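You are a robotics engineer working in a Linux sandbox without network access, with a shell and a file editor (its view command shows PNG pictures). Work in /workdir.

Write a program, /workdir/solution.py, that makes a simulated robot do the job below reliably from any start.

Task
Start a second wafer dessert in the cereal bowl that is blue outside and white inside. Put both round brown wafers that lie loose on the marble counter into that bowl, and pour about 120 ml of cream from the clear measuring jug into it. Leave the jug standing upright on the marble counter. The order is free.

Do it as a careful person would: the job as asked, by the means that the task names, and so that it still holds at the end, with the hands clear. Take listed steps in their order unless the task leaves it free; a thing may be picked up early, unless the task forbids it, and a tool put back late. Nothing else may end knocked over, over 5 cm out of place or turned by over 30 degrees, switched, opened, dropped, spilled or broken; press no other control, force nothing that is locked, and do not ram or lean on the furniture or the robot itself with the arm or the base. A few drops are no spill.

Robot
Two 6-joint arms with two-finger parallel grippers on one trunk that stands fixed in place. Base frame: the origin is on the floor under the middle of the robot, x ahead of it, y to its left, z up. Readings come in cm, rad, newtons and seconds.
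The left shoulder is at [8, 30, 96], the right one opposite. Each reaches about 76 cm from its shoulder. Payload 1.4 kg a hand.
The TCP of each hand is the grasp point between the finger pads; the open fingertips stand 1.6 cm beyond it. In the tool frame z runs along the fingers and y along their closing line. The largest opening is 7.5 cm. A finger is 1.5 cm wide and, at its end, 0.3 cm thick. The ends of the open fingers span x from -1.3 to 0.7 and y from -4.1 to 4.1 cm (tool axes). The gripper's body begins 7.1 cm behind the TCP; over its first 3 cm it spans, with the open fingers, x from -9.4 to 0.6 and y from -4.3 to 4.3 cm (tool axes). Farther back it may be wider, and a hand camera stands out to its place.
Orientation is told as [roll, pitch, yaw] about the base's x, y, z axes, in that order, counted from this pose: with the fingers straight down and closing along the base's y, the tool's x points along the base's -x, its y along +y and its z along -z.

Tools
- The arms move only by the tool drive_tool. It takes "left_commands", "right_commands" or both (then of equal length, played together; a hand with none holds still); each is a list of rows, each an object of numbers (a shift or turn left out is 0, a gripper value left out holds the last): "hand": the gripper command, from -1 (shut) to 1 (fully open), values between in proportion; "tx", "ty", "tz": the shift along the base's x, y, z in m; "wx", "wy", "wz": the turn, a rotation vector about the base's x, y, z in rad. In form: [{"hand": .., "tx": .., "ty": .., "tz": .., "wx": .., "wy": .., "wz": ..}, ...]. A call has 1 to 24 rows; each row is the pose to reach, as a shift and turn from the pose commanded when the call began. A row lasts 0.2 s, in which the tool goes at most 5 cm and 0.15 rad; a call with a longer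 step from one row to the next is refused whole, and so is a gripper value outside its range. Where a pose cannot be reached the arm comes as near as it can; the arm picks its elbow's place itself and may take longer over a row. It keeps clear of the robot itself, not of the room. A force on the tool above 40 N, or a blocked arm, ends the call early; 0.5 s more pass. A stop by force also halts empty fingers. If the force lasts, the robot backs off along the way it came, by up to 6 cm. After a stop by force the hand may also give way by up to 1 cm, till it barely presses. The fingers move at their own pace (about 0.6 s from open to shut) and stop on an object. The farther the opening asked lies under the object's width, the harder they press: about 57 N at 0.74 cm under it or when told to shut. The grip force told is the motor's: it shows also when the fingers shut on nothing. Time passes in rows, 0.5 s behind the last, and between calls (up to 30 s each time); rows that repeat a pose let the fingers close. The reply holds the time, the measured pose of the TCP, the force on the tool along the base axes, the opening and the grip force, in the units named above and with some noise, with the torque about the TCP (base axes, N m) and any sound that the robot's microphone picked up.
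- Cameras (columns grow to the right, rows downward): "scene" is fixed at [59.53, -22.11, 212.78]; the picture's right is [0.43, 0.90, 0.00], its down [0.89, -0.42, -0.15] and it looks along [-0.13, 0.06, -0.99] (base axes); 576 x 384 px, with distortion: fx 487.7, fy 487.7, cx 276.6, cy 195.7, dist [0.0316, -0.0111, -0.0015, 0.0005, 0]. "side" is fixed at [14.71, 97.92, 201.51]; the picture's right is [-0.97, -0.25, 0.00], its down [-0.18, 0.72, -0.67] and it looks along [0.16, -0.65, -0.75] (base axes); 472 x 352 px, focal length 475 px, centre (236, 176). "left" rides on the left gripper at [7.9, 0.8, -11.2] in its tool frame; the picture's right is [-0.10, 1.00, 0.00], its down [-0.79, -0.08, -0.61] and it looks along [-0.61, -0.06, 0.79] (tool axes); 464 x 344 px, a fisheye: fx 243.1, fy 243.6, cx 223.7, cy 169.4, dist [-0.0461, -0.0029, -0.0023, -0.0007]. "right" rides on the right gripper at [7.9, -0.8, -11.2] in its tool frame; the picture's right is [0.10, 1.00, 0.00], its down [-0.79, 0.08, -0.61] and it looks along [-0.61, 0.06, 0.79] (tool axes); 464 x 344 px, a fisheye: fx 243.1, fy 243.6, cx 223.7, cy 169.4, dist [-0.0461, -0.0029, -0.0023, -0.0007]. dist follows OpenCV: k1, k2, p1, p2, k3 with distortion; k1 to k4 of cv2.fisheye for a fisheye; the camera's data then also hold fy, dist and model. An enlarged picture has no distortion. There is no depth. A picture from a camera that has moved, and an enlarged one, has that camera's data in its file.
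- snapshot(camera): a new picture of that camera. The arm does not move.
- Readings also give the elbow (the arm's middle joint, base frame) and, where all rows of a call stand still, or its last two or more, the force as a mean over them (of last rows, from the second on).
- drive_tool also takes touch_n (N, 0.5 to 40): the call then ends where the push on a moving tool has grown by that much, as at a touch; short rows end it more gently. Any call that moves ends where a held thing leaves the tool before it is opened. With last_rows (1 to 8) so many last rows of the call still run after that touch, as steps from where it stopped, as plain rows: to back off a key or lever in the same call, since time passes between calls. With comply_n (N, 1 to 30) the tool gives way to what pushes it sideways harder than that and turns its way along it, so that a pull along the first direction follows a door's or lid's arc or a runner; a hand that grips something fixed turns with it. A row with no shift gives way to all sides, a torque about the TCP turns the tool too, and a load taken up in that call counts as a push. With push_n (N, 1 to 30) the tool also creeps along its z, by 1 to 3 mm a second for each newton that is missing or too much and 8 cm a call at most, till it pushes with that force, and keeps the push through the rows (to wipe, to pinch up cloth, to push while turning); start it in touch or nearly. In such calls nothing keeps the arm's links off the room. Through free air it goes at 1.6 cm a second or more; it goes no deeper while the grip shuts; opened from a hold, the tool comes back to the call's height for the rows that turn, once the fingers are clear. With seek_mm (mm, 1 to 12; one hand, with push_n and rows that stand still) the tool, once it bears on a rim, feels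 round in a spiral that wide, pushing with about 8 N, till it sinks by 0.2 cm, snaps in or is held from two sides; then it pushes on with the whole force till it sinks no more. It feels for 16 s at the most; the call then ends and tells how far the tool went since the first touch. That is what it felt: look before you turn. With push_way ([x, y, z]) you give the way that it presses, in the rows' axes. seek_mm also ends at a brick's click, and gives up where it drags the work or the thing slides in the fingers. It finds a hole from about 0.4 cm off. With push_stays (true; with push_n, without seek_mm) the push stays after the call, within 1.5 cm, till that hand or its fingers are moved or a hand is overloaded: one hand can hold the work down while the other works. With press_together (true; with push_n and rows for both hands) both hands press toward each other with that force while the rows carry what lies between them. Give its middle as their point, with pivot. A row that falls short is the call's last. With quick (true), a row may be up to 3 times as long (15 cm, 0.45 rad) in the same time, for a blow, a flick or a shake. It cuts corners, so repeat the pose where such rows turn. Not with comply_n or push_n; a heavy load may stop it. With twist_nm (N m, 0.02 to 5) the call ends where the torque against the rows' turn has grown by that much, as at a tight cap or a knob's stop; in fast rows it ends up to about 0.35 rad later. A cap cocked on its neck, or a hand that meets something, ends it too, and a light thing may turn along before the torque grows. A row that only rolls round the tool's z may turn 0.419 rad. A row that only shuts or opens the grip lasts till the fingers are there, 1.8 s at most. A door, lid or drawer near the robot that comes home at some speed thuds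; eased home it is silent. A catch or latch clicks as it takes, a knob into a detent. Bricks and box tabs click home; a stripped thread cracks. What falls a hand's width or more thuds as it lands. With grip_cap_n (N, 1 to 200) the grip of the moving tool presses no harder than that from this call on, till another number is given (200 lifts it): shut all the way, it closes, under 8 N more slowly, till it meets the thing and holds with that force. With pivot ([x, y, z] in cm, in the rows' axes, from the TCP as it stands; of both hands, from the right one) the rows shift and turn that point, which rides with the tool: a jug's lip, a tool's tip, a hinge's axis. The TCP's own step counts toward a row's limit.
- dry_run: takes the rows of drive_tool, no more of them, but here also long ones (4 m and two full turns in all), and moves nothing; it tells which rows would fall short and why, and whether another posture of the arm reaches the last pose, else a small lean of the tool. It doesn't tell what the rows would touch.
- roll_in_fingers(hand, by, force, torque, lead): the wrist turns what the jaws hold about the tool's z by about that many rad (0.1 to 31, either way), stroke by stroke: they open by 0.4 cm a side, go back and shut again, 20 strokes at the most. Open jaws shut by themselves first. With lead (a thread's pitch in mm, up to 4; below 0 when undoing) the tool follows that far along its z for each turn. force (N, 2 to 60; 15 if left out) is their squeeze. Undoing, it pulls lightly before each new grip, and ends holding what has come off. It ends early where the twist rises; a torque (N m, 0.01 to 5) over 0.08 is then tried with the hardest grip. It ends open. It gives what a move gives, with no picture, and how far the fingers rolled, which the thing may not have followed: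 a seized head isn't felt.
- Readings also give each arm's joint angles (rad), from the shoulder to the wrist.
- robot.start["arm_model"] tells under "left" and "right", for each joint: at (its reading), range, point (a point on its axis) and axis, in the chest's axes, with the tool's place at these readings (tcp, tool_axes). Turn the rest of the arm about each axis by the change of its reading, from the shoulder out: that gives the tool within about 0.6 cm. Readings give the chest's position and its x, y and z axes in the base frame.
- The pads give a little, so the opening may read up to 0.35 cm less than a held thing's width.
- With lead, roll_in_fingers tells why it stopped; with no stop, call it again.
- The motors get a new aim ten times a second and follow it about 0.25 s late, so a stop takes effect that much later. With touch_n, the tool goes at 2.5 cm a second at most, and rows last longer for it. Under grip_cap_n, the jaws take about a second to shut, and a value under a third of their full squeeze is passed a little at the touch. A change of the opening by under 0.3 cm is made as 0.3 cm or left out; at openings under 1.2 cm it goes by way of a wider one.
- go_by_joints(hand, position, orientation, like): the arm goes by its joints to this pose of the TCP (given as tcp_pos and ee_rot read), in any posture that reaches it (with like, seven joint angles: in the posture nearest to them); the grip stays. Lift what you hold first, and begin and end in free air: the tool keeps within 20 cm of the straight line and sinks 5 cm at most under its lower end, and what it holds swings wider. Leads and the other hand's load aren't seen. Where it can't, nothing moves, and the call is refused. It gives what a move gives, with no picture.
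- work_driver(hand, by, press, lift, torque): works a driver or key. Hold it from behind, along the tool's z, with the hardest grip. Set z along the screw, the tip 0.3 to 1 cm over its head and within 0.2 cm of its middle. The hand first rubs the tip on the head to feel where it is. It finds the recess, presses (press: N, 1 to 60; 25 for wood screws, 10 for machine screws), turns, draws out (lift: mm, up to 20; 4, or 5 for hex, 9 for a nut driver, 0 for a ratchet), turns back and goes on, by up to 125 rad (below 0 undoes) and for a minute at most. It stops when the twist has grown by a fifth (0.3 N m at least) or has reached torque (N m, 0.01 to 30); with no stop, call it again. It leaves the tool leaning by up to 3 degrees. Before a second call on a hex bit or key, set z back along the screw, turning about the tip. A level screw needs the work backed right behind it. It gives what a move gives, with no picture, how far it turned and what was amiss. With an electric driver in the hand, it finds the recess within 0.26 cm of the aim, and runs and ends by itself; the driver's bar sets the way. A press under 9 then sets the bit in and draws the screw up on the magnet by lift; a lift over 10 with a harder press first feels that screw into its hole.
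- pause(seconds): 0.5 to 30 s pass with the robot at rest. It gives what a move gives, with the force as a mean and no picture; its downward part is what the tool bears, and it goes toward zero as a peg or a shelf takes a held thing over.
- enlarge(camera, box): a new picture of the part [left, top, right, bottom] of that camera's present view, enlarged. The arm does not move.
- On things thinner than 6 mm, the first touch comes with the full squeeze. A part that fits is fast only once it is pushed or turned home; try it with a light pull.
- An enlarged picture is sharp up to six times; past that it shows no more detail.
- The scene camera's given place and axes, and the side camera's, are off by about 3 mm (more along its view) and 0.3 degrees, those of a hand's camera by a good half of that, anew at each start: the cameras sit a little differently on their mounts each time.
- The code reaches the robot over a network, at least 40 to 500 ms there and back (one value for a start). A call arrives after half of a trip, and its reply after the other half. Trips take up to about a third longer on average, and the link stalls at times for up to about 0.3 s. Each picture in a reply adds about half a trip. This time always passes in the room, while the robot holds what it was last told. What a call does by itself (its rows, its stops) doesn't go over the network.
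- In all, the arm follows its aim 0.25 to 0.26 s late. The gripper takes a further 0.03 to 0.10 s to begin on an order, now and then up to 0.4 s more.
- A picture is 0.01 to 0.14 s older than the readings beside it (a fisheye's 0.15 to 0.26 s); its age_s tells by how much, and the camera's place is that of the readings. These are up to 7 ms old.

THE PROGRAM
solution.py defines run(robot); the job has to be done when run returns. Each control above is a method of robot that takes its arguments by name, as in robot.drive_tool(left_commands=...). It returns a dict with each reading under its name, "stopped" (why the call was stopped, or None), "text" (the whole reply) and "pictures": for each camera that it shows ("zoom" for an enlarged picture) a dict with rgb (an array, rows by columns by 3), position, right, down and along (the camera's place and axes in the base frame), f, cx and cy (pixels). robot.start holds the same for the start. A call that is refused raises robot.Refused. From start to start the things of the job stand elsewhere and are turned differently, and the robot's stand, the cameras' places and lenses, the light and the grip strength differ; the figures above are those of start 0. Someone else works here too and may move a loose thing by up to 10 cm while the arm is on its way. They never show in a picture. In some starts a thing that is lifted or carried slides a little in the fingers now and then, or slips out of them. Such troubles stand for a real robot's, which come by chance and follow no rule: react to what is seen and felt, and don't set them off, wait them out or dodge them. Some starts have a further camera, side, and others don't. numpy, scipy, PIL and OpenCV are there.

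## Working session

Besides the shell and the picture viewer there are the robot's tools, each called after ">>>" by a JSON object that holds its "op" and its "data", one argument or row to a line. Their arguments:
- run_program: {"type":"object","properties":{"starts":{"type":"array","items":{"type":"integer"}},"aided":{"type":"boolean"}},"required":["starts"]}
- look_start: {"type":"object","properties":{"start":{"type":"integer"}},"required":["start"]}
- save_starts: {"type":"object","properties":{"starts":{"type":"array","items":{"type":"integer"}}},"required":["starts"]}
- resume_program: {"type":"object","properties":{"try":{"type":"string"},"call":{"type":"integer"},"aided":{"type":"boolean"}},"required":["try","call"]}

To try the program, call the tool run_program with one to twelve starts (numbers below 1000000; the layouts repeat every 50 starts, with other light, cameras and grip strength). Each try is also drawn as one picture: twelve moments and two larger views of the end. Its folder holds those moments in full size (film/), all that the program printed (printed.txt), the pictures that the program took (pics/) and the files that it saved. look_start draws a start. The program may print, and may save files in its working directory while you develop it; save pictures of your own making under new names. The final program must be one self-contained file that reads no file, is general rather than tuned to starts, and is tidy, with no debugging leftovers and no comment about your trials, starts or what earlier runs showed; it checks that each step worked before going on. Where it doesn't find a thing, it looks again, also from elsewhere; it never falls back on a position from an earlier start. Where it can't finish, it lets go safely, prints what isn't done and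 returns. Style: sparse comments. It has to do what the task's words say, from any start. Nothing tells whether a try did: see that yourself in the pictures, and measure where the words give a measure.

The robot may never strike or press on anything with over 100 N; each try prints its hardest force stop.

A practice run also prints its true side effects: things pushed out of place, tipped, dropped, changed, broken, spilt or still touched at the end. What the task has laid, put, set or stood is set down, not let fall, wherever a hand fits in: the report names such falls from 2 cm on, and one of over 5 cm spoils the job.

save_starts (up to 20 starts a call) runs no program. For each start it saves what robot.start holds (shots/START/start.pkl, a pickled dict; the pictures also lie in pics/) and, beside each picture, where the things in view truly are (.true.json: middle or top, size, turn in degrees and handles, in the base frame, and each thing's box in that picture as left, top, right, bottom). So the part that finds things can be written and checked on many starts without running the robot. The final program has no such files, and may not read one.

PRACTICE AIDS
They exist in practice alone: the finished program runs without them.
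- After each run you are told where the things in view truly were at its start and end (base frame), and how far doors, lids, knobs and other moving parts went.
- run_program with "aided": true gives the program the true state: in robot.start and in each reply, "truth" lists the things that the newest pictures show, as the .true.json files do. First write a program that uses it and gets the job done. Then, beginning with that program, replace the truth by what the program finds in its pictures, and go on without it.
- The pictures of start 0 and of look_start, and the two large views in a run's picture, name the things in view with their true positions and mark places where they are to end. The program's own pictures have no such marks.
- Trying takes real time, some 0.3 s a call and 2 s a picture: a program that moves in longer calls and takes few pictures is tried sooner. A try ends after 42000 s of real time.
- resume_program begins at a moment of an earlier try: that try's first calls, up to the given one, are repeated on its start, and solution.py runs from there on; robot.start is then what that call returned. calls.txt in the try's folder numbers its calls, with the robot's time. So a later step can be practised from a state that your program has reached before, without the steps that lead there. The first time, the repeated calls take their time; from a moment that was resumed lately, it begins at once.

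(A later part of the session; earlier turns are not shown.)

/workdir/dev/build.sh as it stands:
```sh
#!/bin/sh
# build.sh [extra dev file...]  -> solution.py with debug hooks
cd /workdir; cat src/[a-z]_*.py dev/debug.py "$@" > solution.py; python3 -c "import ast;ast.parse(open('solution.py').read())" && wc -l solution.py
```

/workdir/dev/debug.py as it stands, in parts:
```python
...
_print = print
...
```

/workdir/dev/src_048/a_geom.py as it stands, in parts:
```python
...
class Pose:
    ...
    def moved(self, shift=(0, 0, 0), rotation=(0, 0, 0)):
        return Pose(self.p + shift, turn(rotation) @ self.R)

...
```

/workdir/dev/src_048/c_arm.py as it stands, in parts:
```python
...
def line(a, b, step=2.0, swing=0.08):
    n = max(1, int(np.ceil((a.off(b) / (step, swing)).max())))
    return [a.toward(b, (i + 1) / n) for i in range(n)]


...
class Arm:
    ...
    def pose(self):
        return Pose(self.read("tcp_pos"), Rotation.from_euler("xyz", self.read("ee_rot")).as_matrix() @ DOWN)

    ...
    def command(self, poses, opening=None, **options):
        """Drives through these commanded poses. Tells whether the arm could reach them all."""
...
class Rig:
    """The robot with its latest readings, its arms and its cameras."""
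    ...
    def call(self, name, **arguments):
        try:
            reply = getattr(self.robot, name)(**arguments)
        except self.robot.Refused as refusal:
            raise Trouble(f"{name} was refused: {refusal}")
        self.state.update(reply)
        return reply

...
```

```bash
cd /workdir; ls runs | tail -14; cut -c1-260 runs/048_start239/log.txt | head -150
```

```text
044_start239
045_start236
046_start236
047_start236
048_start236
048_start239
048_start254
048_start255
048_start256
048_start257
048_start264
048_start266
048_start279
048_start289
#1 t2       TRUE wafer [56.80 24.90 90.40] yaw -20.00 tilt 0
#1 t2       TRUE wafer [49.70 -7.90 90.40] yaw 173.00 tilt 0
#1 t2       TRUE bowl [64.60 0.20 93.40] yaw 114.00 tilt 0
#1 t2       TRUE jug [62.60 -22.20 97.20] yaw -25.00 tilt 0
#6 t8 locate scene fit_bowl [64.77 -0.36 90.  ] 0.00 1.00
#6 t8 calm 0.86 0.29
#7 t8 locate scene fit_jug [ 61.44 -22.15  90.  ] -25.68 1.00
#7 t8 survey [[57.  24.5 90. ] [50.  -8.5 90. ]] 0.00
#7 t8 state 0 0.00 [0.00 0.00 0.00]
#7 t8 plan [[0.70 left -50.00 35.00]]
#9 t17 sight wafer_outline [56.2  24.59 88.79] [-0.8   0.09 -1.21] [-1.08  5.87  0.  ] [1. 1.]
#11 t19 sight wafer_outline [56.67 24.53 88.98] [ 0.47 -0.06  0.19] [-0.67 -0.37  0.  ] [1. 1.]
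#15 t24 sight wafer_outline [56.79 24.69 89.11] [0.11 0.16 0.13] [-0.27 -0.51  0.  ] [1. 1.]
#15 t24 miss 0.04 0.17 0.01 [-0.11 -0.22 -1.73 -0.    0.02 -0.01]
#16 t27 shut 2.76 4.5
#17 t29       TRUE wafer [55.30 25.20 93.30] yaw -20.00 tilt 5
#18 t32       TRUE wafer [62.80 -0.20 102.80] yaw 2.00 tilt 29
#19 t32 sight bowl_from_aside [64.55  1.29 87.89] [-0.22  1.66 -2.11] [ 3.05  4.48 -0.  ] [0.93 1.   0.82]
#20 t34       TRUE wafer [63.10 0.10 99.30] yaw 1.00 tilt 23
#21 t35       TRUE wafer [63.50 0.60 99.30] yaw 1.00 tilt 22
#22 t35 sight bowl_from_aside [64.9   1.38 88.08] [0.35 0.09 0.18] [ 0.19  0.04 -0.  ] [0.93 1.   0.78]
#23 t37       TRUE wafer [67.20 -1.30 99.70] yaw 2.00 tilt 26
#24 t38       TRUE wafer [66.90 -1.10 101.60] yaw 3.00 tilt 31
#24 t38       TRUE wafer [49.70 -7.90 90.40] yaw 173.00 tilt 0
#25 t39       TRUE wafer [65.70 -0.40 97.10] yaw 2.00 tilt 25
#26 t40       TRUE wafer [65.20 -0.10 92.90] yaw 1.00 tilt 21
#27 t42       TRUE wafer [65.70 -0.40 92.20] yaw 1.00 tilt 21
#27 t42 low [ 0.01  0.09 -1.59] 2.76 [ 2.47 -1.42  3.75] 54.47
#28 t43       TRUE wafer [65.70 -0.40 91.40] yaw -2.00 tilt 2
#28 t43       TRUE bowl [64.30 0.40 93.50] yaw 112.00 tilt 2
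#29 t44       TRUE wafer [65.60 -0.30 91.20] yaw -1.00 tilt 0
#29 t44       TRUE bowl [64.20 0.50 93.40] yaw 113.00 tilt 0
#29 t44 out [-0.45  0.19  0.48]
#30 t46 out [ 0.65 -0.34 -0.22]
#31 t52       TRUE wafer [65.30 -0.10 91.20] yaw -3.00 tilt 0
#31 t52       TRUE wafer [49.70 -7.90 90.40] yaw 173.00 tilt 0
#33 t52 locate scene fit_bowl [64.16  0.16 90.  ] 0.00 1.00
#33 t52 calm 0.86 0.25
#34 t52 locate scene fit_jug [ 61.44 -22.15  90.  ] -25.69 1.00
#34 t52 survey [[50.  -8.5 90. ]] 1.05
#34 t52 state 1 0.00 [0.00 0.00 0.00]
#34 t52 plan [[0.56 left -40.00 35.00] [0.56 right -20.00 35.00]]
#37 t65 sight wafer_outline [49.94 -6.33 88.7 ] [-0.06  2.17 -1.3 ] [3.87 1.41 0.  ] [1. 1.]
#40 t68 sight wafer_outline [50.27 -6.38 88.97] [ 0.33 -0.06  0.28] [-0.25  0.2   0.  ] [1. 1.]
#45 t74 sight wafer_outline [50.35 -6.6  88.96] [ 0.08 -0.21 -0.01] [-0.42  0.    0.  ] [1. 1.]
#45 t74 miss 0.20 -0.15 0.03 [ 0.04  0.11 -1.25  0.01  0.01 -0.  ]
#47 t77 sight wafer_outline [50.28 -6.66 89.  ] [-0.07 -0.06  0.04] [-0.19 -0.12 -0.  ] [1. 1.]
#47 t77 miss -0.12 -0.18 0.02 [-0.09  0.1  -1.3   0.01  0.01  0.  ]
#48 t80 shut 2.76 3.6
#49 t82       TRUE wafer [48.50 -6.80 92.80] yaw 173.00 tilt 3
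#50 t84       TRUE wafer [60.80 0.50 101.00] yaw -175.00 tilt 22
#51 t84 sight bowl_from_aside [64.29  1.84 88.5 ] [ 0.14  1.68 -1.5 ] [ 2.83  3.88 -0.  ] [0.93 1.   0.98]
#52 t86       TRUE wafer [62.50 1.40 102.60] yaw -176.00 tilt 21
#53 t87       TRUE wafer [62.00 1.60 99.80] yaw -176.00 tilt 18
#54 t87 sight bowl_from_aside [64.2   1.88 88.26] [-0.09  0.04 -0.23] [0.25 0.7  0.  ] [0.97 1.   0.93]
#55 t89       TRUE wafer [64.70 0.40 97.60] yaw -176.00 tilt 21
#56 t90       TRUE wafer [65.30 -0.10 91.20] yaw -3.00 tilt 0
#56 t90       TRUE wafer [64.90 0.30 97.20] yaw -175.00 tilt 22
#57 t91       TRUE wafer [64.10 0.70 97.10] yaw -175.00 tilt 21
#58 t92 TEXT 3  left hand out of reach, approached as far as the arm can: row 3 (row 3: the arm is stretched; short by 0.9 cm and 0.0 rad)
#58 t92       TRUE wafer [64.40 0.50 97.50] yaw -176.00 tilt 19
#58 t92 out [-0.36  0.11 -0.29]
#59 t94       TRUE wafer [64.90 -0.10 91.30] yaw -4.00 tilt 1
#59 t94       TRUE wafer [60.40 2.50 94.50] yaw -176.00 tilt 13
#59 t94       TRUE bowl [63.60 0.80 93.40] yaw 111.00 tilt 1
#60 t95       TRUE wafer [60.50 2.40 95.80] yaw -176.00 tilt 11
#61 t96       TRUE wafer [62.00 1.70 99.30] yaw -176.00 tilt 17
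#61 t96 out [ 0.24 -0.13 -0.11]
#62 t98       TRUE wafer [46.80 -5.60 92.40] yaw 173.00 tilt 2
#63 t102       TRUE wafer [49.20 -7.80 90.40] yaw 173.00 tilt 0
#65 t104 PRINT A step failed: the left hand doesn't get to its place.
#68 t110 locate scene fit_bowl [63.82  0.21 90.  ] 0.00 1.00
#68 t110 calm 0.88 0.25
#69 t110 locate scene fit_jug [ 61.44 -22.15  90.  ] -25.70 1.00
#69 t110 survey [[49.5 -8.  90. ]] 1.05
#69 t110 state 1 0.00 [0.00 0.00 0.00]
#69 t110 plan [[1.99 left -50.00 35.00] [0.87 right -20.00 35.00]]
#72 t124 sight wafer_outline [49.37 -6.34 88.72] [-0.13  1.66 -1.28] [ 3.27  2.15 -0.  ] [1. 1.]
#75 t127 sight wafer_outline [49.62 -6.31 88.89] [0.25 0.02 0.16] [-0.31  0.19  0.  ] [1. 1.]
#79 t132 sight wafer_outline [49.73 -6.5  88.96] [ 0.11 -0.19  0.07] [-0.38 -0.08  0.  ] [1. 1.]
#79 t132 miss 0.21 -0.10 0.10 [ 0.23  0.03 -1.42  0.01  0.02 -0.  ]
#81 t136 sight wafer_outline [49.71 -6.56 88.95] [-0.02 -0.05 -0.01] [-0.17 -0.05  0.  ] [1. 1.]
#81 t136 miss 0.02 -0.15 0.10 [ 0.16 -0.04 -1.41  0.01  0.02 -0.  ]
#82 t140 shut 2.70 6.4
#83 t142       TRUE wafer [48.00 -7.10 92.80] yaw 174.00 tilt 3
#84 t145       TRUE wafer [64.90 -0.10 91.20] yaw -4.00 tilt 0
#84 t145       TRUE wafer [61.40 0.10 101.20] yaw -164.00 tilt 22
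#85 t145 sight bowl_from_aside [64.14  1.84 88.72] [ 0.31  1.62 -1.28] [ 2.82  3.78 -0.  ] [0.93 1.   1.  ]
#86 t146       TRUE wafer [64.50 0.40 103.10] yaw -163.00 tilt 22
#87 t148 TEXT 1 stopped stops so far: 1 | stopped in row 1 (left hand): the arm was blocked; the commanded pose is now the measured one
#87 t148       TRUE wafer [64.20 0.50 107.50] yaw -163.00 tilt 27
#88 t150       TRUE wafer [45.80 -4.50 90.10] yaw 175.00 tilt 5
#89 t153       TRUE wafer [45.50 -4.40 87.60] yaw 176.00 tilt 13
#91 t159 TEXT 15 stopped stops so far: 2 | stopped in row 12 (left hand): the arm was blocked (hand on something outside); the commanded pose is now the measured one
#91 t159       TRUE wafer [44.60 -3.70 87.30] yaw 177.00 tilt 16
#91 t159 PRINT A step failed: the move stopped in row 12 (left hand): the arm was blocked (hand on something outside).
#92 t164       TRUE wafer [64.90 -0.10 91.20] yaw -4.00 tilt 0
#92 t164       TRUE wafer [30.70 41.00 110.10] yaw -127.00 tilt 8
#93 t165       TRUE wafer [27.30 42.10 110.30] yaw -122.00 tilt 9
#95 t165 locate scene fit_bowl [63.82  0.21 90.  ] 0.00 1.00
#95 t165 calm 0.88 0.24
#96 t165 locate scene fit_jug [ 61.44 -22.14  90.  ] -25.67 1.00
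#98 t170 TEXT 10  heard: thud | stops so far: 2
#98 t170       TRUE wafer [28.20 38.50 0.40] yaw 158.00 tilt 180
#103 t179 survey [] 1.05
#103 t179 state 1 0.00 [0.00 0.00 0.00]
#105 t179 locate scene fit_bowl [63.82  0.21 90.  ] 0.00 1.00
#105 t179 calm 4.38 0.18
#106 t179 locate scene fit_jug [ 61.44 -22.15  90.  ] -25.68 1.00
#106 t179 survey [] 1.05
#106 t179 state 1 0.00 [0.00 0.00 nan]
#106 t179 pour plans [[-inf left 35.00 164.32 0.00] [2.60 left 30.00 -155.68 4.00] [2.13 left 30.00 -155.68 4.00] [5.37 right 90.00 -55.68 0.00] [5.81 right 75.00 -45.68 0.00] [4.46 right 70.00 -45.68 0.00]]
#106 t179 strokes [[-inf left [ 5.02  2.9  14.02] 15.00 -35.68] [10.83 right [ 4.1  -4.1  14.02] 60.00 -45.68] [-inf left [ 5.02  2.9  14.02] 15.00 -10.89] [-0.31 right [-1.5  -5.6  14.02] 60.00 48.24]]
#108 t186 sight jug_top [ 61.55 -20.76  91.67] [0.11 1.38 1.67] [ 2.36 -1.48  0.  ] [0.94 0.94]
#110 t188 sight jug_top [ 61.76 -20.57  91.39] [ 0.21  0.2  -0.28] [ 0.67 -0.81  0.  ] [0.8  0.88]
#116 t197       TRUE jug [62.90 -22.10 97.30] yaw -29.00 tilt 0
#116 t197 rim 0.51 23.4
#117 t199       TRUE jug [62.70 -22.10 97.30] yaw -47.00 tilt 0
#117 t199 stroke [ 0.14  0.42 -0.02] [ 0.53 -0.16  1.14] 0.51 [-0.11 -0.51 -0.08 -0.01 -0.   -0.02]
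#123 t207 locate scene fit_bowl [63.82  0.21 90.  ] 0.00 1.00
#123 t207 calm 4.38 0.19
#124 t207 locate scene fit_jug [ 61.89 -21.57  90.  ] -46.95 1.00
#124 t207 survey [] 1.05
#124 t207 state 1 0.00 [0.00 0.00 nan]
#124 t207 pour plans [[-inf left 35.00 163.05 0.00] [2.85 left 30.00 -156.95 4.00] [2.34 left 30.00 -146.95 4.00] [6.35 right 90.00 -46.95 0.00] [7.45 right 75.00 -46.95 0.00] [6.10 right 70.00 -46.95 0.00]]
#126 t213 sight jug_from_aside [ 61.41 -21.21  91.28] [-0.49  0.36  1.28] [-0.37 -0.59 -0.83] [1.   1.   1.   1.   0.88 0.9 ]
#126 t213 U 400.75 0.29 POURED 0.00
#130 t217 sight jug_from_aside [ 61.1  -21.28  91.25] [-0.31 -0.08 -0.03] [0.97 0.51 0.29] [1.   1.   1.   0.97 1.   0.7 ]
#132 t220 approach 3.00 [ 0.    0.02 -0.09]
#133 t221 approach 1.50 [-0.1  -0.05 -0.17]
#134 t222 approach 0 [0.04 0.08 0.16]
#135 t222 sight jug_from_aside [ 61.05 -21.1   91.07] [-0.05  0.18 -0.18] [0.5  0.13 0.54] [0.95 1.   1.   1.   1.   0.6 ]
#136 t224 bar 0.96 58.0 offset [-0.84  0.32  0.92] sag [-0.71 -0.85  0.  ]
#137 t224 grip [ 9.29 -0.17  7.83] [-1.32  1.46  0.23] [0.85 0.75 0.86 1.   1.  ]
#139 t224 locate scene fit_bowl [63.82  0.21 90.  ] 0.00 1.00
#139 t224 calm 0.88 0.25
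#140 t226       TRUE jug [62.80 -22.20 97.50] yaw -46.00 tilt 3
#140 t226 go [ 0.14 -0.37 -2.15] [-1.9   0.84 -0.07] 0.96 [0.16 0.25 1.66] dq[-11 -17 -13] q2 0.806
#141 t227       TRUE jug [62.60 -22.30 98.00] yaw -47.00 tilt 4
#141 t227 go [-0.14 -0.22 -1.6 ] [-1.66  1.63 -0.93] 0.96 [0.3  0.47 3.26] dq[-15 -42 -27] q2 0.805
#142 t229       TRUE jug [63.10 -22.10 100.30] yaw -47.00 tilt 2
#142 t229 go [ 0.34 -0.28  0.58] [-0.64 -0.65 -0.65] 0.96 [-0.04  0.75  2.67] dq[-16 -17 -46] q2 0.806
#143 t229 grip [ 9.27 -0.18  7.83] [-0.    0.82  0.16] [0.85 0.75 0.82 1.   0.97]
#144 t233       TRUE jug [61.40 -21.30 99.90] yaw -56.00 tilt 4
#144 t233 go [-0.4  -0.12 -0.55] [0.59 1.45 0.55] 0.96 [0.36 0.87 3.22] dq[-23 -16 -62] q2 0.606
#145 t236       TRUE jug [60.20 -20.00 99.40] yaw -70.00 tilt 5
#145 t236 go [-0.54  0.13 -0.72] [-0.12  2.25  0.24] 0.96 [0.9  0.74 3.94] dq[-24 -20 -84] q2 0.410
#146 t239       TRUE jug [59.30 -19.00 99.40] yaw -83.00 tilt 4
#146 t239 go [-0.42  0.06 -0.48] [-0.55  2.01  0.6 ] 0.96 [1.32 0.68 4.42] dq[ -24  -16 -112] q2 0.269
#147 t243       TRUE jug [58.60 -17.80 99.60] yaw -96.00 tilt 3
```

```bash
cd /workdir; ls runs/048_start239; sed -n '84,93p' runs/048_start239/calls.txt | cut -c1-600; echo; grep -n "" runs/048_start289/log.txt | sed -n '1,140p' | grep -v "TRUE jug" | cut -d: -f2- | cut -c1-220
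```

```text
calls.txt
film
film.png
log.txt
pics
printed.txt
solution.py
84 144.8 s drive_tool
85 144.9 s enlarge
86 146.5 s drive_tool
87 147.8 s drive_tool
88 150.5 s drive_tool
89 152.9 s drive_tool
90 155.8 s drive_tool
91 158.8 s drive_tool
92 164.3 s drive_tool
93 165.3 s drive_tool

#1 t2       TRUE wafer [56.80 24.90 90.40] yaw -20.00 tilt 0
#1 t2       TRUE wafer [49.70 -7.90 90.40] yaw 173.00 tilt 0
#1 t2       TRUE bowl [64.60 0.20 93.40] yaw 114.00 tilt 0
#6 t9 locate scene fit_bowl [64.51  0.43 90.  ] 0.00 1.00
#6 t9 calm 0.88 0.34
#7 t9 locate scene fit_jug [ 61.09 -21.4   90.  ] -28.00 0.81
#7 t9 survey [[49.5 -7.5 90. ] [56.5 25.5 90. ]] 0.00
#7 t9 state 0 0.00 [0.00 0.00 0.00]
#7 t9 plan [[2.06 left -60.00 35.00] [0.70 right -20.00 35.00]]
#10 t24 sight wafer_outline [49.67 -6.29 88.7 ] [ 0.17  1.21 -1.3 ] [3.33 2.61 0.  ] [1. 1.]
#14 t29 sight wafer_outline [50.17 -6.5  89.03] [ 0.49 -0.2   0.33] [-0.76  0.14  0.  ] [1. 1.]
#19 t36 sight wafer_outline [50.24 -6.63 88.98] [ 0.07 -0.13 -0.05] [-0.27  0.05  0.  ] [1. 1.]
#19 t36 miss 0.29 -0.13 0.02 [-0.04 -0.01 -1.68  0.01  0.03  0.  ]
#21 t41 sight wafer_outline [50.16 -6.79 89.03] [-0.07 -0.17  0.05] [-0.23 -0.08  0.  ] [1. 1.]
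#21 t41 miss 0.51 -0.01 -0.02 [ 0.29 -0.31 -1.77  0.    0.01 -0.  ]
#23 t45 sight wafer_outline [50.19 -6.91 89.06] [ 0.02 -0.12  0.03] [-0.03 -0.02  0.  ] [1. 1.]
#23 t45 miss -0.18 -0.26 0.03 [-0.07 -0.14 -1.75  0.01  0.03  0.  ]
#25 t50 sight wafer_outline [50.13 -6.9  89.04] [-0.06  0.02 -0.02] [-0.02 -0.05 -0.  ] [1. 1.]
#25 t50 miss 0.28 -0.01 -0.00 [ 0.13 -0.43 -1.77  0.    0.01  0.  ]
#27 t54 sight wafer_outline [50.16 -6.96 89.07] [ 0.04 -0.06  0.03] [ 0.04  0.02 -0.  ] [1. 1.]
#27 t54 miss -0.04 -0.14 0.04 [-0.06 -0.38 -1.76  0.01  0.02 -0.  ]
#28 t61 shut 3.88 3.9
#34 t68 sight wafer_outline [50.15 -6.64 89.07] [-0.02 -0.15  0.04] [0.01 0.13 0.  ] [1. 1.]
#34 t68 trim [ 0.12 -0.09  0.04] 0.02
#36 t72 PRINT A step failed: the wafer isn't pinched at its middle.
#39 t78 locate scene fit_bowl [64.51  0.43 90.  ] 0.00 1.00
#39 t78 calm 0.88 0.33
#40 t78 locate scene fit_jug [ 61.09 -21.4   90.  ] -27.99 0.81
#40 t78 survey [[49.5 -7.5 90. ] [56.5 25.5 90. ]] 0.00
#40 t78 state 0 0.00 [0.00 0.00 0.00]
#40 t78 plan [[2.06 left -50.00 35.00]]
#42 t88 sight wafer_outline [56.16 24.51 88.64] [-0.34 -0.99 -1.36] [-1.31  5.31  0.  ] [1. 1.]
#44 t91 sight wafer_outline [56.56 24.69 89.05] [0.41 0.17 0.41] [-0.2   0.07  0.  ] [1. 1.]
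#47 t96 sight wafer_outline [56.75 24.68 89.02] [ 0.19 -0.01 -0.04] [-0.27 -0.38  0.  ] [1. 1.]
#47 t96 miss -0.01 -0.26 -0.06 [-0.14 -0.26 -1.51  0.    0.02 -0.  ]
#48 t100       TRUE wafer [57.10 25.10 90.40] yaw -20.00 tilt 0
#48 t100 shut 2.77 4.9
#49 t103       TRUE wafer [55.30 25.20 92.80] yaw -21.00 tilt 4
#50 t106       TRUE wafer [61.80 0.90 103.60] yaw 1.00 tilt 24
#51 t106 sight bowl_from_aside [64.38  1.33 87.76] [-0.13  0.89 -2.24] [ 3.09  4.35 -0.  ] [0.93 1.   1.  ]
#52 t109       TRUE wafer [62.70 0.80 99.50] yaw 0.00 tilt 18
#53 t110       TRUE wafer [62.00 1.20 97.80] yaw 0.00 tilt 16
#54 t112       TRUE wafer [62.30 1.10 99.50] yaw 0.00 tilt 17
#54 t112       TRUE wafer [49.70 -7.90 90.40] yaw 173.00 tilt 0
#55 t112       TRUE wafer [62.10 1.20 99.00] yaw 0.00 tilt 17
#55 t112 sight bowl_from_aside [64.99  1.19 88.08] [ 0.61 -0.14  0.32] [0.15 0.45 0.  ] [0.97 1.   0.98]
#56 t115 TEXT 6  left hand out of reach, approached as far as the arm can: row 6 (row 6: the arm is stretched; short by 1.0 cm and 0.0 rad)
#56 t115       TRUE wafer [65.80 -0.70 98.60] yaw 0.00 tilt 21
#57 t116 TEXT 4  left hand out of reach, approached as far as the arm can: row 2 (row 2: the arm is stretched; short by 0.8 cm and 0.017 rad)
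#57 t116       TRUE wafer [64.90 -0.20 93.40] yaw 0.00 tilt 14
#58 t117 TEXT 8  left hand out of reach, approached as far as the arm can: row 2 (row 2: the arm is stretched; short by 1.0 cm and 0.017 rad)
#58 t117       TRUE wafer [65.20 -0.40 100.30] yaw 1.00 tilt 23
#59 t119 TEXT 3  left hand out of reach, approached as far as the arm can: row 1 (row 1: the arm is stretched; short by 0.6 cm and 0.0 rad)
#59 t119       TRUE wafer [65.30 -0.40 97.50] yaw 0.00 tilt 19
#60 t120 TEXT 5  left hand out of reach, approached as far as the arm can: row 2 (row 2: the arm is stretched; short by 1.1 cm and 0.017 rad)
#60 t120       TRUE wafer [64.70 -0.10 98.80] yaw 0.00 tilt 20
#60 t120       TRUE wafer [49.70 -7.90 90.40] yaw 173.00 tilt 0
#61 t121 TEXT 2  left hand out of reach, approached as far as the arm can: row 1 (row 1: the arm is stretched; short by 0.8 cm and 0.0 rad)
#61 t121       TRUE wafer [65.00 -0.20 97.60] yaw 3.00 tilt 18
#62 t122 TEXT 1  left hand out of reach, approached as far as the arm can: row 1 (row 1: the arm is stretched; short by 0.4 cm and 0.035 rad)
#62 t122       TRUE wafer [65.50 -0.40 99.10] yaw 4.00 tilt 19
#63 t125 TEXT 17 stopped stopped in row 7 (left hand): the held thing left the tool; the commanded pose is now the measured one
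#63 t125       TRUE wafer [63.30 -1.10 91.20] yaw -134.00 tilt 180
#63 t125 PRINT A step failed: the move stopped in row 7 (left hand): the held thing left the tool.
#66 t130 locate scene fit_bowl [64.51  0.43 90.  ] 0.00 1.00
#66 t130 calm 0.88 0.33
#67 t130 locate scene fit_jug [ 61.09 -21.4   90.  ] -27.93 0.81
#67 t130 survey [[49.5 -7.5 90. ]] 1.03
#67 t130 state 0 0.00 [0.00 0.00 0.00]
#67 t130 plan [[2.46 left -60.00 35.00] [1.41 right 10.00 35.00]]
#71 t146 sight wafer_outline [49.58 -6.37 88.71] [ 0.08  1.13 -1.29] [3.31 2.71 0.  ] [1. 1.]
#73 t149 sight wafer_outline [50.01 -6.66 89.05] [ 0.42 -0.29  0.34] [-0.5   0.01  0.  ] [1. 1.]
#77 t156 sight wafer_outline [50.05 -6.79 89.  ] [ 0.04 -0.13 -0.05] [-0.41 -0.02  0.  ] [1. 1.]
#77 t156 miss 0.45 0.01 0.03 [ 0.48 -0.19 -2.1   0.02  0.02 -0.  ]
#79 t160 sight wafer_outline [50.13 -6.86 89.06] [ 0.09 -0.07  0.06] [-0.14 -0.06  0.  ] [1. 1.]
#79 t160 miss 0.07 -0.03 0.02 [ 0.4  -0.2  -2.16  0.02  0.02 -0.  ]
#80 t167 shut 3.73 4.4
#86 t174 sight wafer_outline [50.22 -6.67 89.13] [ 0.21 -0.    0.07] [-0.25  0.11  0.  ] [1. 1.]
#86 t174 trim [0.11 0.18 0.07] 0.05
#88 t178 PRINT A step failed: the wafer isn't pinched at its middle.
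#91 t184 locate scene fit_bowl [64.51  0.43 90.  ] 0.00 1.00
#91 t184 calm 0.88 0.33
#92 t184 locate scene fit_jug [ 61.09 -21.4   90.  ] -27.90 0.81
#92 t184 survey [[49.5 -7.5 90. ]] 1.03
#92 t184 state 0 0.00 [0.00 0.00 0.00]
#92 t184 plan [[2.77 left -50.00 35.00] [2.17 right 70.00 35.00]]
#95 t199 sight wafer_outline [49.64 -6.28 88.53] [ 0.14  1.22 -1.47] [3.67 2.08 0.  ] [1. 1.]
#98 t203 sight wafer_outline [50.08 -6.5  88.91] [ 0.43 -0.23  0.38] [-0.63 -0.02  0.  ] [1. 1.]
#103 t210 sight wafer_outline [50.27 -6.61 88.89] [ 0.19 -0.1  -0.02] [-0.3   0.05  0.  ] [1. 1.]
#103 t210 miss 0.16 0.04 0.04 [ 0.38  0.18 -1.29  0.02  0.03  0.  ]
#105 t214 sight wafer_outline [50.24 -6.59 88.93] [-0.03  0.01  0.03] [-0.16 -0.02  0.  ] [1. 1.]
#105 t214 miss -0.00 -0.06 0.07 [ 0.35  0.13 -1.29  0.01  0.02  0.  ]
#106 t218       TRUE wafer [49.20 -8.40 90.40] yaw 175.00 tilt 0
#106 t218 shut 2.70 6.7
#107 t221       TRUE wafer [48.80 -6.90 92.70] yaw 177.00 tilt 3
#108 t224       TRUE wafer [61.00 1.20 99.90] yaw -163.00 tilt 20
#109 t224       TRUE wafer [61.40 0.90 101.30] yaw -162.00 tilt 22
#109 t224 sight bowl_from_aside [65.07  1.14 88.51] [ 0.57  0.71 -1.49] [2.61 3.67 0.  ] [0.97 1.   0.89]
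#110 t226       TRUE wafer [64.10 0.40 103.60] yaw -161.00 tilt 23
#111 t226       TRUE wafer [64.10 0.40 103.00] yaw -162.00 tilt 22
#111 t226 sight bowl_from_aside [64.44  0.46 87.35] [-0.63 -0.69 -1.16] [-0.56  0.74 -0.  ] [0.37 0.53 0.14]
#112 t229       TRUE wafer [63.30 -1.10 91.20] yaw -134.00 tilt 180
#112 t229       TRUE wafer [47.30 -4.70 101.00] yaw 172.00 tilt 8
#113 t229       TRUE wafer [47.30 -4.80 101.30] yaw 172.00 tilt 8
#114 t229 locate scene fit_bowl [64.51  0.43 90.  ] 0.00 1.00
#114 t229 calm 0.88 0.34
#115 t235       TRUE wafer [59.60 1.40 97.70] yaw -169.00 tilt 12
#116 t235       TRUE wafer [60.20 1.10 98.90] yaw -169.00 tilt 14
#116 t235 sight bowl_from_aside [66.44  0.64 92.26] [1.93 0.21 2.26] [ 2.22 -0.2   0.  ] [0.37 0.6  0.87]
#117 t238 TEXT 3  left hand out of reach, approached as far as the arm can: row 3 (row 3: the arm is stretched; short by 0.7 cm and 0.0 rad)
#117 t238       TRUE wafer [64.40 -0.30 106.00] yaw -167.00 tilt 20
#118 t239 TEXT 2 stopped left hand out of reach, approached as far as the arm can: row 2 (row 2: the arm is stretched; short by 1.1 cm and 0.017 rad) | stops so far: 1 | stopped in row 2 (left hand): the arm was blocked;
#118 t239       TRUE wafer [64.10 -0.10 108.00] yaw -166.00 tilt 23
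#119 t243       TRUE wafer [63.30 -1.10 91.20] yaw -134.00 tilt 180
#119 t243       TRUE wafer [47.40 -5.10 94.20] yaw 172.00 tilt 10
#120 t244       TRUE wafer [47.90 -6.20 90.70] yaw 170.00 tilt 7
#121 t246       TRUE wafer [49.80 -8.00 90.80] yaw 170.00 tilt 10
#122 t247       TRUE wafer [49.80 -8.00 90.60] yaw 170.00 tilt 8
#123 t249       TRUE wafer [49.90 -8.00 90.40] yaw 170.00 tilt 0
#124 t251 PRINT A step failed: the move stopped in row 2 (left hand): the arm was blocked.
#127 t256 locate scene fit_bowl [64.52  0.43 90.  ] 0.00 1.00
#127 t256 calm 0.88 0.33
#128 t256 locate scene fit_jug [ 61.09 -21.4   90.  ] -27.95 0.81
#128 t256 survey [[49.5 -7.5 90. ]] 1.02
#128 t256 state 0 0.00 [0.00 0.00 0.00]
#128 t256 plan [[4.01 left -40.00 35.00] [2.28 right -20.00 30.00]]
#132 t274 sight wafer_outline [49.97 -6.38 88.5 ] [ 0.47  1.12 -1.5 ] [ 4.05  1.47 -0.  ] [1. 1.]
#135 t278 sight wafer_outline [50.46 -6.58 88.86] [ 0.49 -0.21  0.36] [-0.52  0.05  0.  ] [1. 1.]
#138 t283 sight wafer_outline [50.49 -6.7  88.86] [ 0.03 -0.12  0.  ] [-0.26  0.04  0.  ] [1. 1.]
#138 t283 miss -0.19 -0.09 -0.08 [-0.12  0.4  -4.08  0.05  0.06  0.01]
#140 t287 sight wafer_outline [50.44 -6.72 88.79] [-0.05 -0.02 -0.07] [-0.12  0.01  0.  ] [1. 1.]
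#140 t287 miss 0.05 -0.11 -0.14 [-0.07  0.28 -4.08  0.05  0.06  0.01]
#141 t291       TRUE wafer [49.70 -8.30 90.40] yaw 169.00 tilt 0
#141 t291 shut 2.75 3.6
#142 t293       TRUE wafer [63.30 -1.10 91.20] yaw -134.00 tilt 180
#142 t293       TRUE wafer [48.70 -7.00 92.50] yaw 170.00 tilt 4
#143 t296       TRUE wafer [61.40 1.10 100.90] yaw -179.00 tilt 21
#144 t296       TRUE wafer [61.80 0.90 102.10] yaw -179.00 tilt 23
#144 t296 sight bowl_from_aside [65.16  1.11 88.78] [ 0.64  0.67 -1.22] [ 2.59  3.48 -0.  ] [0.97 1.   0.98]
```

```bash
cd /workdir; cat dev/x17.py; cat /tmp/patch.py; grep -n "" runs/048_start289/log.txt | sed -n '141,175p' | grep -v "TRUE jug" | cut -d: -f2- | cut -c1-220
```

```text
def run(robot):
    rig = Rig(robot)
    arm = min(rig.arms.values(), key=lambda a: a.width)
    def show(r):
        w = [t for t in r.get("truth", []) if t["name"] == "vanilla wafer" and gap(np.array(t["centre"]), arm.pose.p) < 8]
        _print("t %.1f" % r["clock"], "w", arm.width, "F", arm.read("finger_force"), arm.pose.p, [(t["centre"], t.get("tilt")) for t in w], r.get("stopped"))
    show(robot.start)
    scene = Scene(rig)
    scene.bowl = Pose([47.64, 1.07, 90]); scene.jug = Pose([56, -31.7, 90], about_z(np.pi))
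    rel = plan_release(scene, arm, rad(35))[1]
    goal = scene.bowl * over_rim(rel)
    poses = arm.route(goal, scene.things(), arm.width)
    true = Pose([48, 1.2, 90])(BOWL_BODY)
    off = arm.pose.inverse()(np.array([41.7, -12.2, 93.5]))
    _print("wafer in tool", off, len(poses))
    for p in poses: _print(p.p, p(off), "room %.1f" % (apart([p(off)], true)))
    lead = arm.chain.poses(arm.joints[None])[0].way_to(arm.aimed)
    _print("lead", lead)
    for i in range(0, len(poses), 2):
        try:
            arm.command([p.plus(lead) for p in poses[i:i + 2]])
        except Trouble as t:
            _print(t)
        show(rig.state)
        if arm.width < 1: break
s=open('/workdir/solution.py').read()
s=s.replace('''        self.mounts = {side: arm.pose.inverse() * Pose(self.seen[side].eye, self.seen[side].axes.T)
                       for side, arm in self.arms.items()}''','''        self.mounts = {side: arm.pose.inverse() * Pose(self.seen[side].eye, self.seen[side].axes.T)
                       for side, arm in self.arms.items() if side in self.seen}''').replace('robot.start["pictures"].items()','robot.start.get("pictures", {}).items()')
open('/workdir/solution.py','w').write(s)
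#145 t298       TRUE wafer [63.90 0.00 103.20] yaw -179.00 tilt 22
#146 t300       TRUE wafer [64.20 0.60 105.80] yaw -179.00 tilt 26
#147 t301       TRUE wafer [62.90 1.30 105.00] yaw -179.00 tilt 25
#148 t304       TRUE wafer [63.30 -1.10 91.20] yaw -134.00 tilt 180
#148 t304       TRUE wafer [46.00 -5.00 89.30] yaw 169.00 tilt 8
#149 t307       TRUE wafer [46.00 -5.10 88.60] yaw 170.00 tilt 12
#151 t313 TEXT 9 stopped stops so far: 2 | stopped in row 9 (left hand): the arm was blocked (hand on something outside); the commanded pose is now the measured one
#151 t313       TRUE wafer [45.00 -4.20 88.20] yaw 171.00 tilt 15
#151 t313 PRINT A step failed: the move stopped in row 9 (left hand): the arm was blocked (hand on something outside).
#152 t316 TEXT 24 stopped heard: thud | stops so far: 2 | stopped in row 5 (left hand): the held thing left the tool; the commanded pose is now the measured one
#152 t316       TRUE wafer [40.80 13.60 0.40] yaw 15.00 tilt 180
#152 t316 PRINT A step failed: the move stopped in row 5 (left hand): the held thing left the tool.
#155 t321 locate scene fit_bowl [64.52  0.43 90.  ] 0.00 1.00
#155 t321 calm 0.88 0.33
#156 t321 locate scene fit_jug [ 61.09 -21.4   90.  ] -27.89 0.81
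#163 t339 survey [] 1.02
#163 t339 state 0 0.00 [0.00 0.00 0.00]
#165 t339 locate scene fit_bowl [64.52  0.43 90.  ] 0.00 1.00
#165 t339 calm 0.88 0.33
#166 t339 locate scene fit_jug [ 61.09 -21.4   90.  ] -27.90 0.81
#166 t339 survey [] 1.02
#166 t339 state 1 0.00 [0.00 0.00 0.00]
#166 t339 pour plans [[-inf left 40.00 172.10 0.00] [3.35 left 30.00 -157.90 4.00] [2.12 left 30.00 -147.90 4.00] [4.96 right 95.00 -47.90 0.00] [5.66 right 80.00 -47.90 0.00] [4.41 right 70.00 -37.90 0.00]]
#166 t339 strokes [[-inf left [ 5.02  2.9  14.02] 15.00 -37.90] [10.83 right [ 4.1  -4.1  14.02] 51.00 -47.90] [-inf left [ 5.02  2.9  14.02] 15.00 -13.12] [-0.17 right [-1.5   5.6  14.02] 60.00 46.02]]
#168 t349 sight jug_top [ 62.28 -20.43  91.37] [1.19 0.97 1.37] [ 2.51 -3.32  0.  ] [0.85 0.94]
#171 t353 sight jug_top [ 61.31 -20.9   91.3 ] [-0.97 -0.47 -0.08] [0.06 1.61 0.  ] [0.9  0.88]
#176 t362 rim 0.55 24.4
#177 t365 stroke [-0.08  0.65 -0.02] [1.4  0.28 1.72] 0.55 [ 0.1  -0.65  0.88 -0.03 -0.03 -0.03]
#183 t374 locate scene fit_bowl [64.52  0.43 90.  ] 0.00 1.00
#183 t374 calm 0.88 0.33
#184 t374 locate scene fit_jug [ 60.67 -20.68  90.  ] -45.02 0.95
#184 t374 survey [] 1.02
#184 t374 state 1 0.00 [0.00 0.00 0.00]
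#184 t374 pour plans [[-inf left 40.00 164.98 0.00] [3.78 left 30.00 -155.02 4.00] [2.36 left 30.00 -165.02 0.00] [6.45 right 95.00 -45.02 0.00] [7.30 right 80.00 -45.02 0.00] [5.98 right 70.00 -45.02 0.00]]
```

```bash
cd /workdir; cat > dev/x18.py <<'EOF'

def run(robot):
    rig = Rig(robot)
    arm = rig.arms["left"]
    _print("start", arm.pose.p, arm.joints, robot.start["clock"])
    def watch(n):
        for i in range(n):
            r = rig.call("enlarge", camera="left", box=[200, 150, 232, 182])
            p = r["pictures"]["zoom"]
            _print("   t", r.get("clock"), np.array(p["position"]), np.array(p["along"]))
    def rest(n):
        for i in range(n):
            r = rig.call("pause", seconds=0.5)
            _print("  rest t %.2f" % r["clock"], arm.pose.p, np.round(1000 * arm.joints).astype(int))
    watch(24)
    rest(3)
    here = arm.pose
    for name, shift, step in (("up2", [0, 0, 2.0], 1.0), ("down2", [0, 0, -2.0], 1.0), ("ahead2", [1.5, -1.2, 0], 1.0), ("back2", [-1.5, 1.2, 0], 1.0)):
        a = arm.pose
        arm.command(line(arm.aimed, arm.aimed.moved(shift), step))
        _print(name, "t %.2f" % rig.state["clock"], arm.pose.p, arm.pose.p - a.p, np.round(1000 * arm.joints).astype(int), rig.state["text"][:100].replace("\n", " "))
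        rest(5)
EOF
sh dev/build.sh dev/x18.py; python3 /tmp/patch.py
```

```text
1687 solution.py
```

>>> {"op": "resume_program", "data": {
  "try": "048_start289",
  "call": 143,
  "aided": true
}}

```text
start 289: the program ran to its end; ended at 350 s after 51 calls; force stops 0; side effects: box wafer is still touched; picture: runs/049_start289/film.png
truly, at the start (base frame, cm): vanilla wafer middle [56.8, 24.9, 90.4], turned -20.0 degrees; cereal bowl middle [64.6, 0.2, 93.4], turned 114.0 degrees; vanilla wafer middle [49.7, -7.9, 90.4], turned 173.0 degrees; measuring jug middle [62.6, -22.2, 97.2], turned -25.0 degrees; counter front top [61.0, -5.0, 90.0], turned -90.0 degrees; right dish cupboard door middle [52.4, -31.9, 51.1], turned to 0.0 degrees (shut 0.0, open 108.0); top utensil unit drawer middle [72.3, 53.0, 78.0], slid to 0.0 (shut 0.0, open 47.5); kitchen scale tare button middle [69.8, 59.9, 91.9], slid to -0.0 (shut 0.0, open 0.2)
truly, at the end (base frame, cm): vanilla wafer middle [63.3, -1.1, 91.2], turned -134.0 degrees; cereal bowl middle [64.6, 0.2, 93.4], turned 114.0 degrees; vanilla wafer middle [62.1, 0.7, 102.8], turned -178.0 degrees; measuring jug middle [62.6, -22.2, 97.2], turned -25.0 degrees; counter front top [61.0, -5.0, 90.0], turned -90.0 degrees; banana slice middle [89.7, -11.9, 93.4], turned -38.0 degrees; banana slice middle [88.5, -14.8, 93.7], turned 74.0 degrees; banana slice middle [91.7, -9.8, 93.1], turned -120.0 degrees; vanilla wafer middle [96.3, 3.9, 100.9], turned -114.0 degrees; vanilla wafer middle [96.7, 1.0, 100.5], turned -92.0 degrees; glass of banana pudding middle [96.5, 2.3, 98.0], turned -92.0 degrees; banana slice middle [91.6, -14.6, 93.1], turned 46.0 degrees; banana slice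 middle [95.1, -5.9, 93.6], turned 159.0 degrees; banana slice middle [91.6, -17.6, 93.9], turned -150.0 degrees; embossed plate middle [95.2, -12.4, 92.9], turned -78.0 degrees; banana slice middle [98.0, -5.4, 94.0], turned -10.0 degrees
truly, parts that move: right dish cupboard door turns from 0 (shut) to 108 (open) degrees: 0 at the start, 0 to 0 on the way, 0 at the end; top utensil unit drawer slides from 0 (shut) to 475 (open) mm: 0 at the start, 0 to 0 on the way, 0 at the end; kitchen scale tare button slides from 0 (shut) to 2 (open) mm: -0 at the start, -0 to -0 on the way, -0 at the end; left dish cupboard door turns from 0 (shut) to 108 (open) degrees: 0 at the start, 0 to 0 on the way, 0 at the end; second utensil unit drawer slides from 0 (shut) to 475 (open) mm: 0 at the start, 0 to 0 on the way, 0 at the end
 t None [ 50.7    9.34 101.22] [ 0.84 -0.54  0.06]
   t None [ 50.7    9.34 101.22] [ 0.84 -0.54  0.06]
  rest t 312.40 [ 62.3    1.9  101.54] [ 454  782  874  511 1524  -38]
  rest t 313.90 [ 62.3    1.9  101.55] [ 454  782  873  511 1524  -38]
  rest t 315.40 [ 62.31   1.9  101.56] [ 454  782  873  511 1524  -38]
up2 t 316.70 [ 62.39   1.8  104.04] [ 0.08 -0.1   2.48] [ 454  803  745  602 1524  -40] clock: 316.7 left_tcp_pos: [62.39, 1.8, 104.04] left_ee_rot: [0.012, -0.991, -0.525] left_ft_force: 
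  rest t 318.20 [ 62.39   1.79 104.03] [ 454  805  745  602 1524  -38]
  rest t 319.80 [ 62.39   1.79 104.02] [ 454  805  745  602 1524  -38]
  rest t 321.30 [ 62.39   1.79 104.02] [ 454  805  745  602 1524  -38]
  rest t 322.70 [ 62.39   1.79 104.01] [ 454  805  745  602 1524  -38]
  rest t 324.20 [ 62.39   1.79 104.01] [ 454  805  745  602 1524  -40]
down2 t 325.50 [ 62.34   1.81 102.08] [-0.05  0.02 -1.93] [ 454  785  850  527 1524  -38] clock: 325.5 left_tcp_pos: [62.34, 1.81, 102.08] left_ee_rot: [0.012, -0.981, -0.525] left_ft_force:
  rest t 327.00 [ 62.33   1.81 102.07] [ 454  785  850  527 1524  -38]
  rest t 328.40 [ 62.33   1.81 102.06] [ 454  785  850  527 1524  -38]
  rest t 329.80 [ 62.33   1.81 102.06] [ 454  785  850  527 1524  -38]
  rest t 331.20 [ 62.33   1.81 102.05] [ 454  785  850  527 1524  -38]
  rest t 332.70 [ 62.34   1.81 102.05] [ 454  785  850  527 1524  -38]
ahead2 t 334.10 [ 63.85   0.86 101.15] [ 1.51 -0.95 -0.9 ] [ 457  946  579  656 1525  -38] clock: 334.1 left_tcp_pos: [63.85, 0.86, 101.15] left_ee_rot: [0.009, -0.96, -0.524] left_ft_force: 
  rest t 335.60 [ 63.97   0.79 100.69] [ 457  956  576  653 1525  -38]
  rest t 337.00 [ 63.97   0.79 100.69] [ 457  956  576  653 1525  -38]
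  rest t 338.40 [ 63.96   0.78 100.68] [ 457  956  576  653 1525  -38]
  rest t 339.90 [ 63.96   0.78 100.68] [ 457  956  578  653 1525  -38]
  rest t 341.40 [ 63.95   0.78 100.68] [ 457  956  578  653 1525  -38]
back2 t 342.70 [ 62.63   1.61 101.84] [-1.32  0.83  1.16] [ 456  791  859  501 1524  -38] clock: 342.7 left_tcp_pos: [62.63, 1.61, 101.84] left_ee_rot: [0.014, -0.993, -0.527] left_ft_force:
  rest t 344.20 [ 62.45   1.73 101.76] [ 456  785  864  508 1524  -38]
  rest t 345.70 [ 62.46   1.73 101.77] [ 456  785  864  508 1524  -38]
  rest t 347.10 [ 62.47   1.73 101.79] [ 456  785  864  508 1524  -38]
  rest t 348.50 [ 62.47   1.72 101.8 ] [ 456  785  862  508 1524  -38]
  rest t 349.90 [ 62.48   1.71 101.81] [ 456  785  862  508 1524  -38]
```

```bash
cd /workdir; head -26 runs/049_start289/printed.txt
```

```text
start [ 62.35   1.89 101.74] [ 0.45  0.78  0.87  0.52  1.52 -0.04] 296.1
   t None [ 50.63   9.38 101.06] [ 0.84 -0.55  0.05]
   t None [ 50.65   9.33 101.19] [ 0.84 -0.54  0.06]
   t None [ 50.65   9.33 101.19] [ 0.84 -0.54  0.06]
   t None [ 50.65   9.33 101.19] [ 0.84 -0.54  0.06]
   t None [ 50.65   9.33 101.19] [ 0.84 -0.54  0.06]
   t None [ 50.66   9.33 101.2 ] [ 0.84 -0.54  0.06]
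   t None [ 50.66   9.33 101.2 ] [ 0.84 -0.54  0.06]
   t None [ 50.66   9.33 101.2 ] [ 0.84 -0.54  0.06]
   t None [ 50.66   9.33 101.21] [ 0.84 -0.54  0.06]
   t None [ 50.66   9.33 101.21] [ 0.84 -0.54  0.06]
   t None [ 50.67   9.32 101.21] [ 0.84 -0.54  0.06]
   t None [ 50.67   9.32 101.21] [ 0.84 -0.54  0.06]
   t None [ 50.67   9.32 101.22] [ 0.84 -0.54  0.06]
   t None [ 50.67   9.32 101.22] [ 0.84 -0.54  0.06]
   t None [ 50.67   9.32 101.22] [ 0.84 -0.54  0.06]
   t None [ 50.68   9.32 101.22] [ 0.84 -0.54  0.06]
   t None [ 50.68   9.32 101.23] [ 0.84 -0.54  0.06]
   t None [ 50.69   9.34 101.21] [ 0.84 -0.54  0.06]
   t None [ 50.69   9.34 101.21] [ 0.84 -0.54  0.06]
   t None [ 50.69   9.34 101.21] [ 0.84 -0.54  0.06]
   t None [ 50.7    9.34 101.22] [ 0.84 -0.54  0.06]
   t None [ 50.7    9.34 101.22] [ 0.84 -0.54  0.06]
   t None [ 50.7    9.34 101.22] [ 0.84 -0.54  0.06]
   t None [ 50.7    9.34 101.22] [ 0.84 -0.54  0.06]
  rest t 312.40 [ 62.3    1.9  101.54] [ 454  782  874  511 1524  -38]
```

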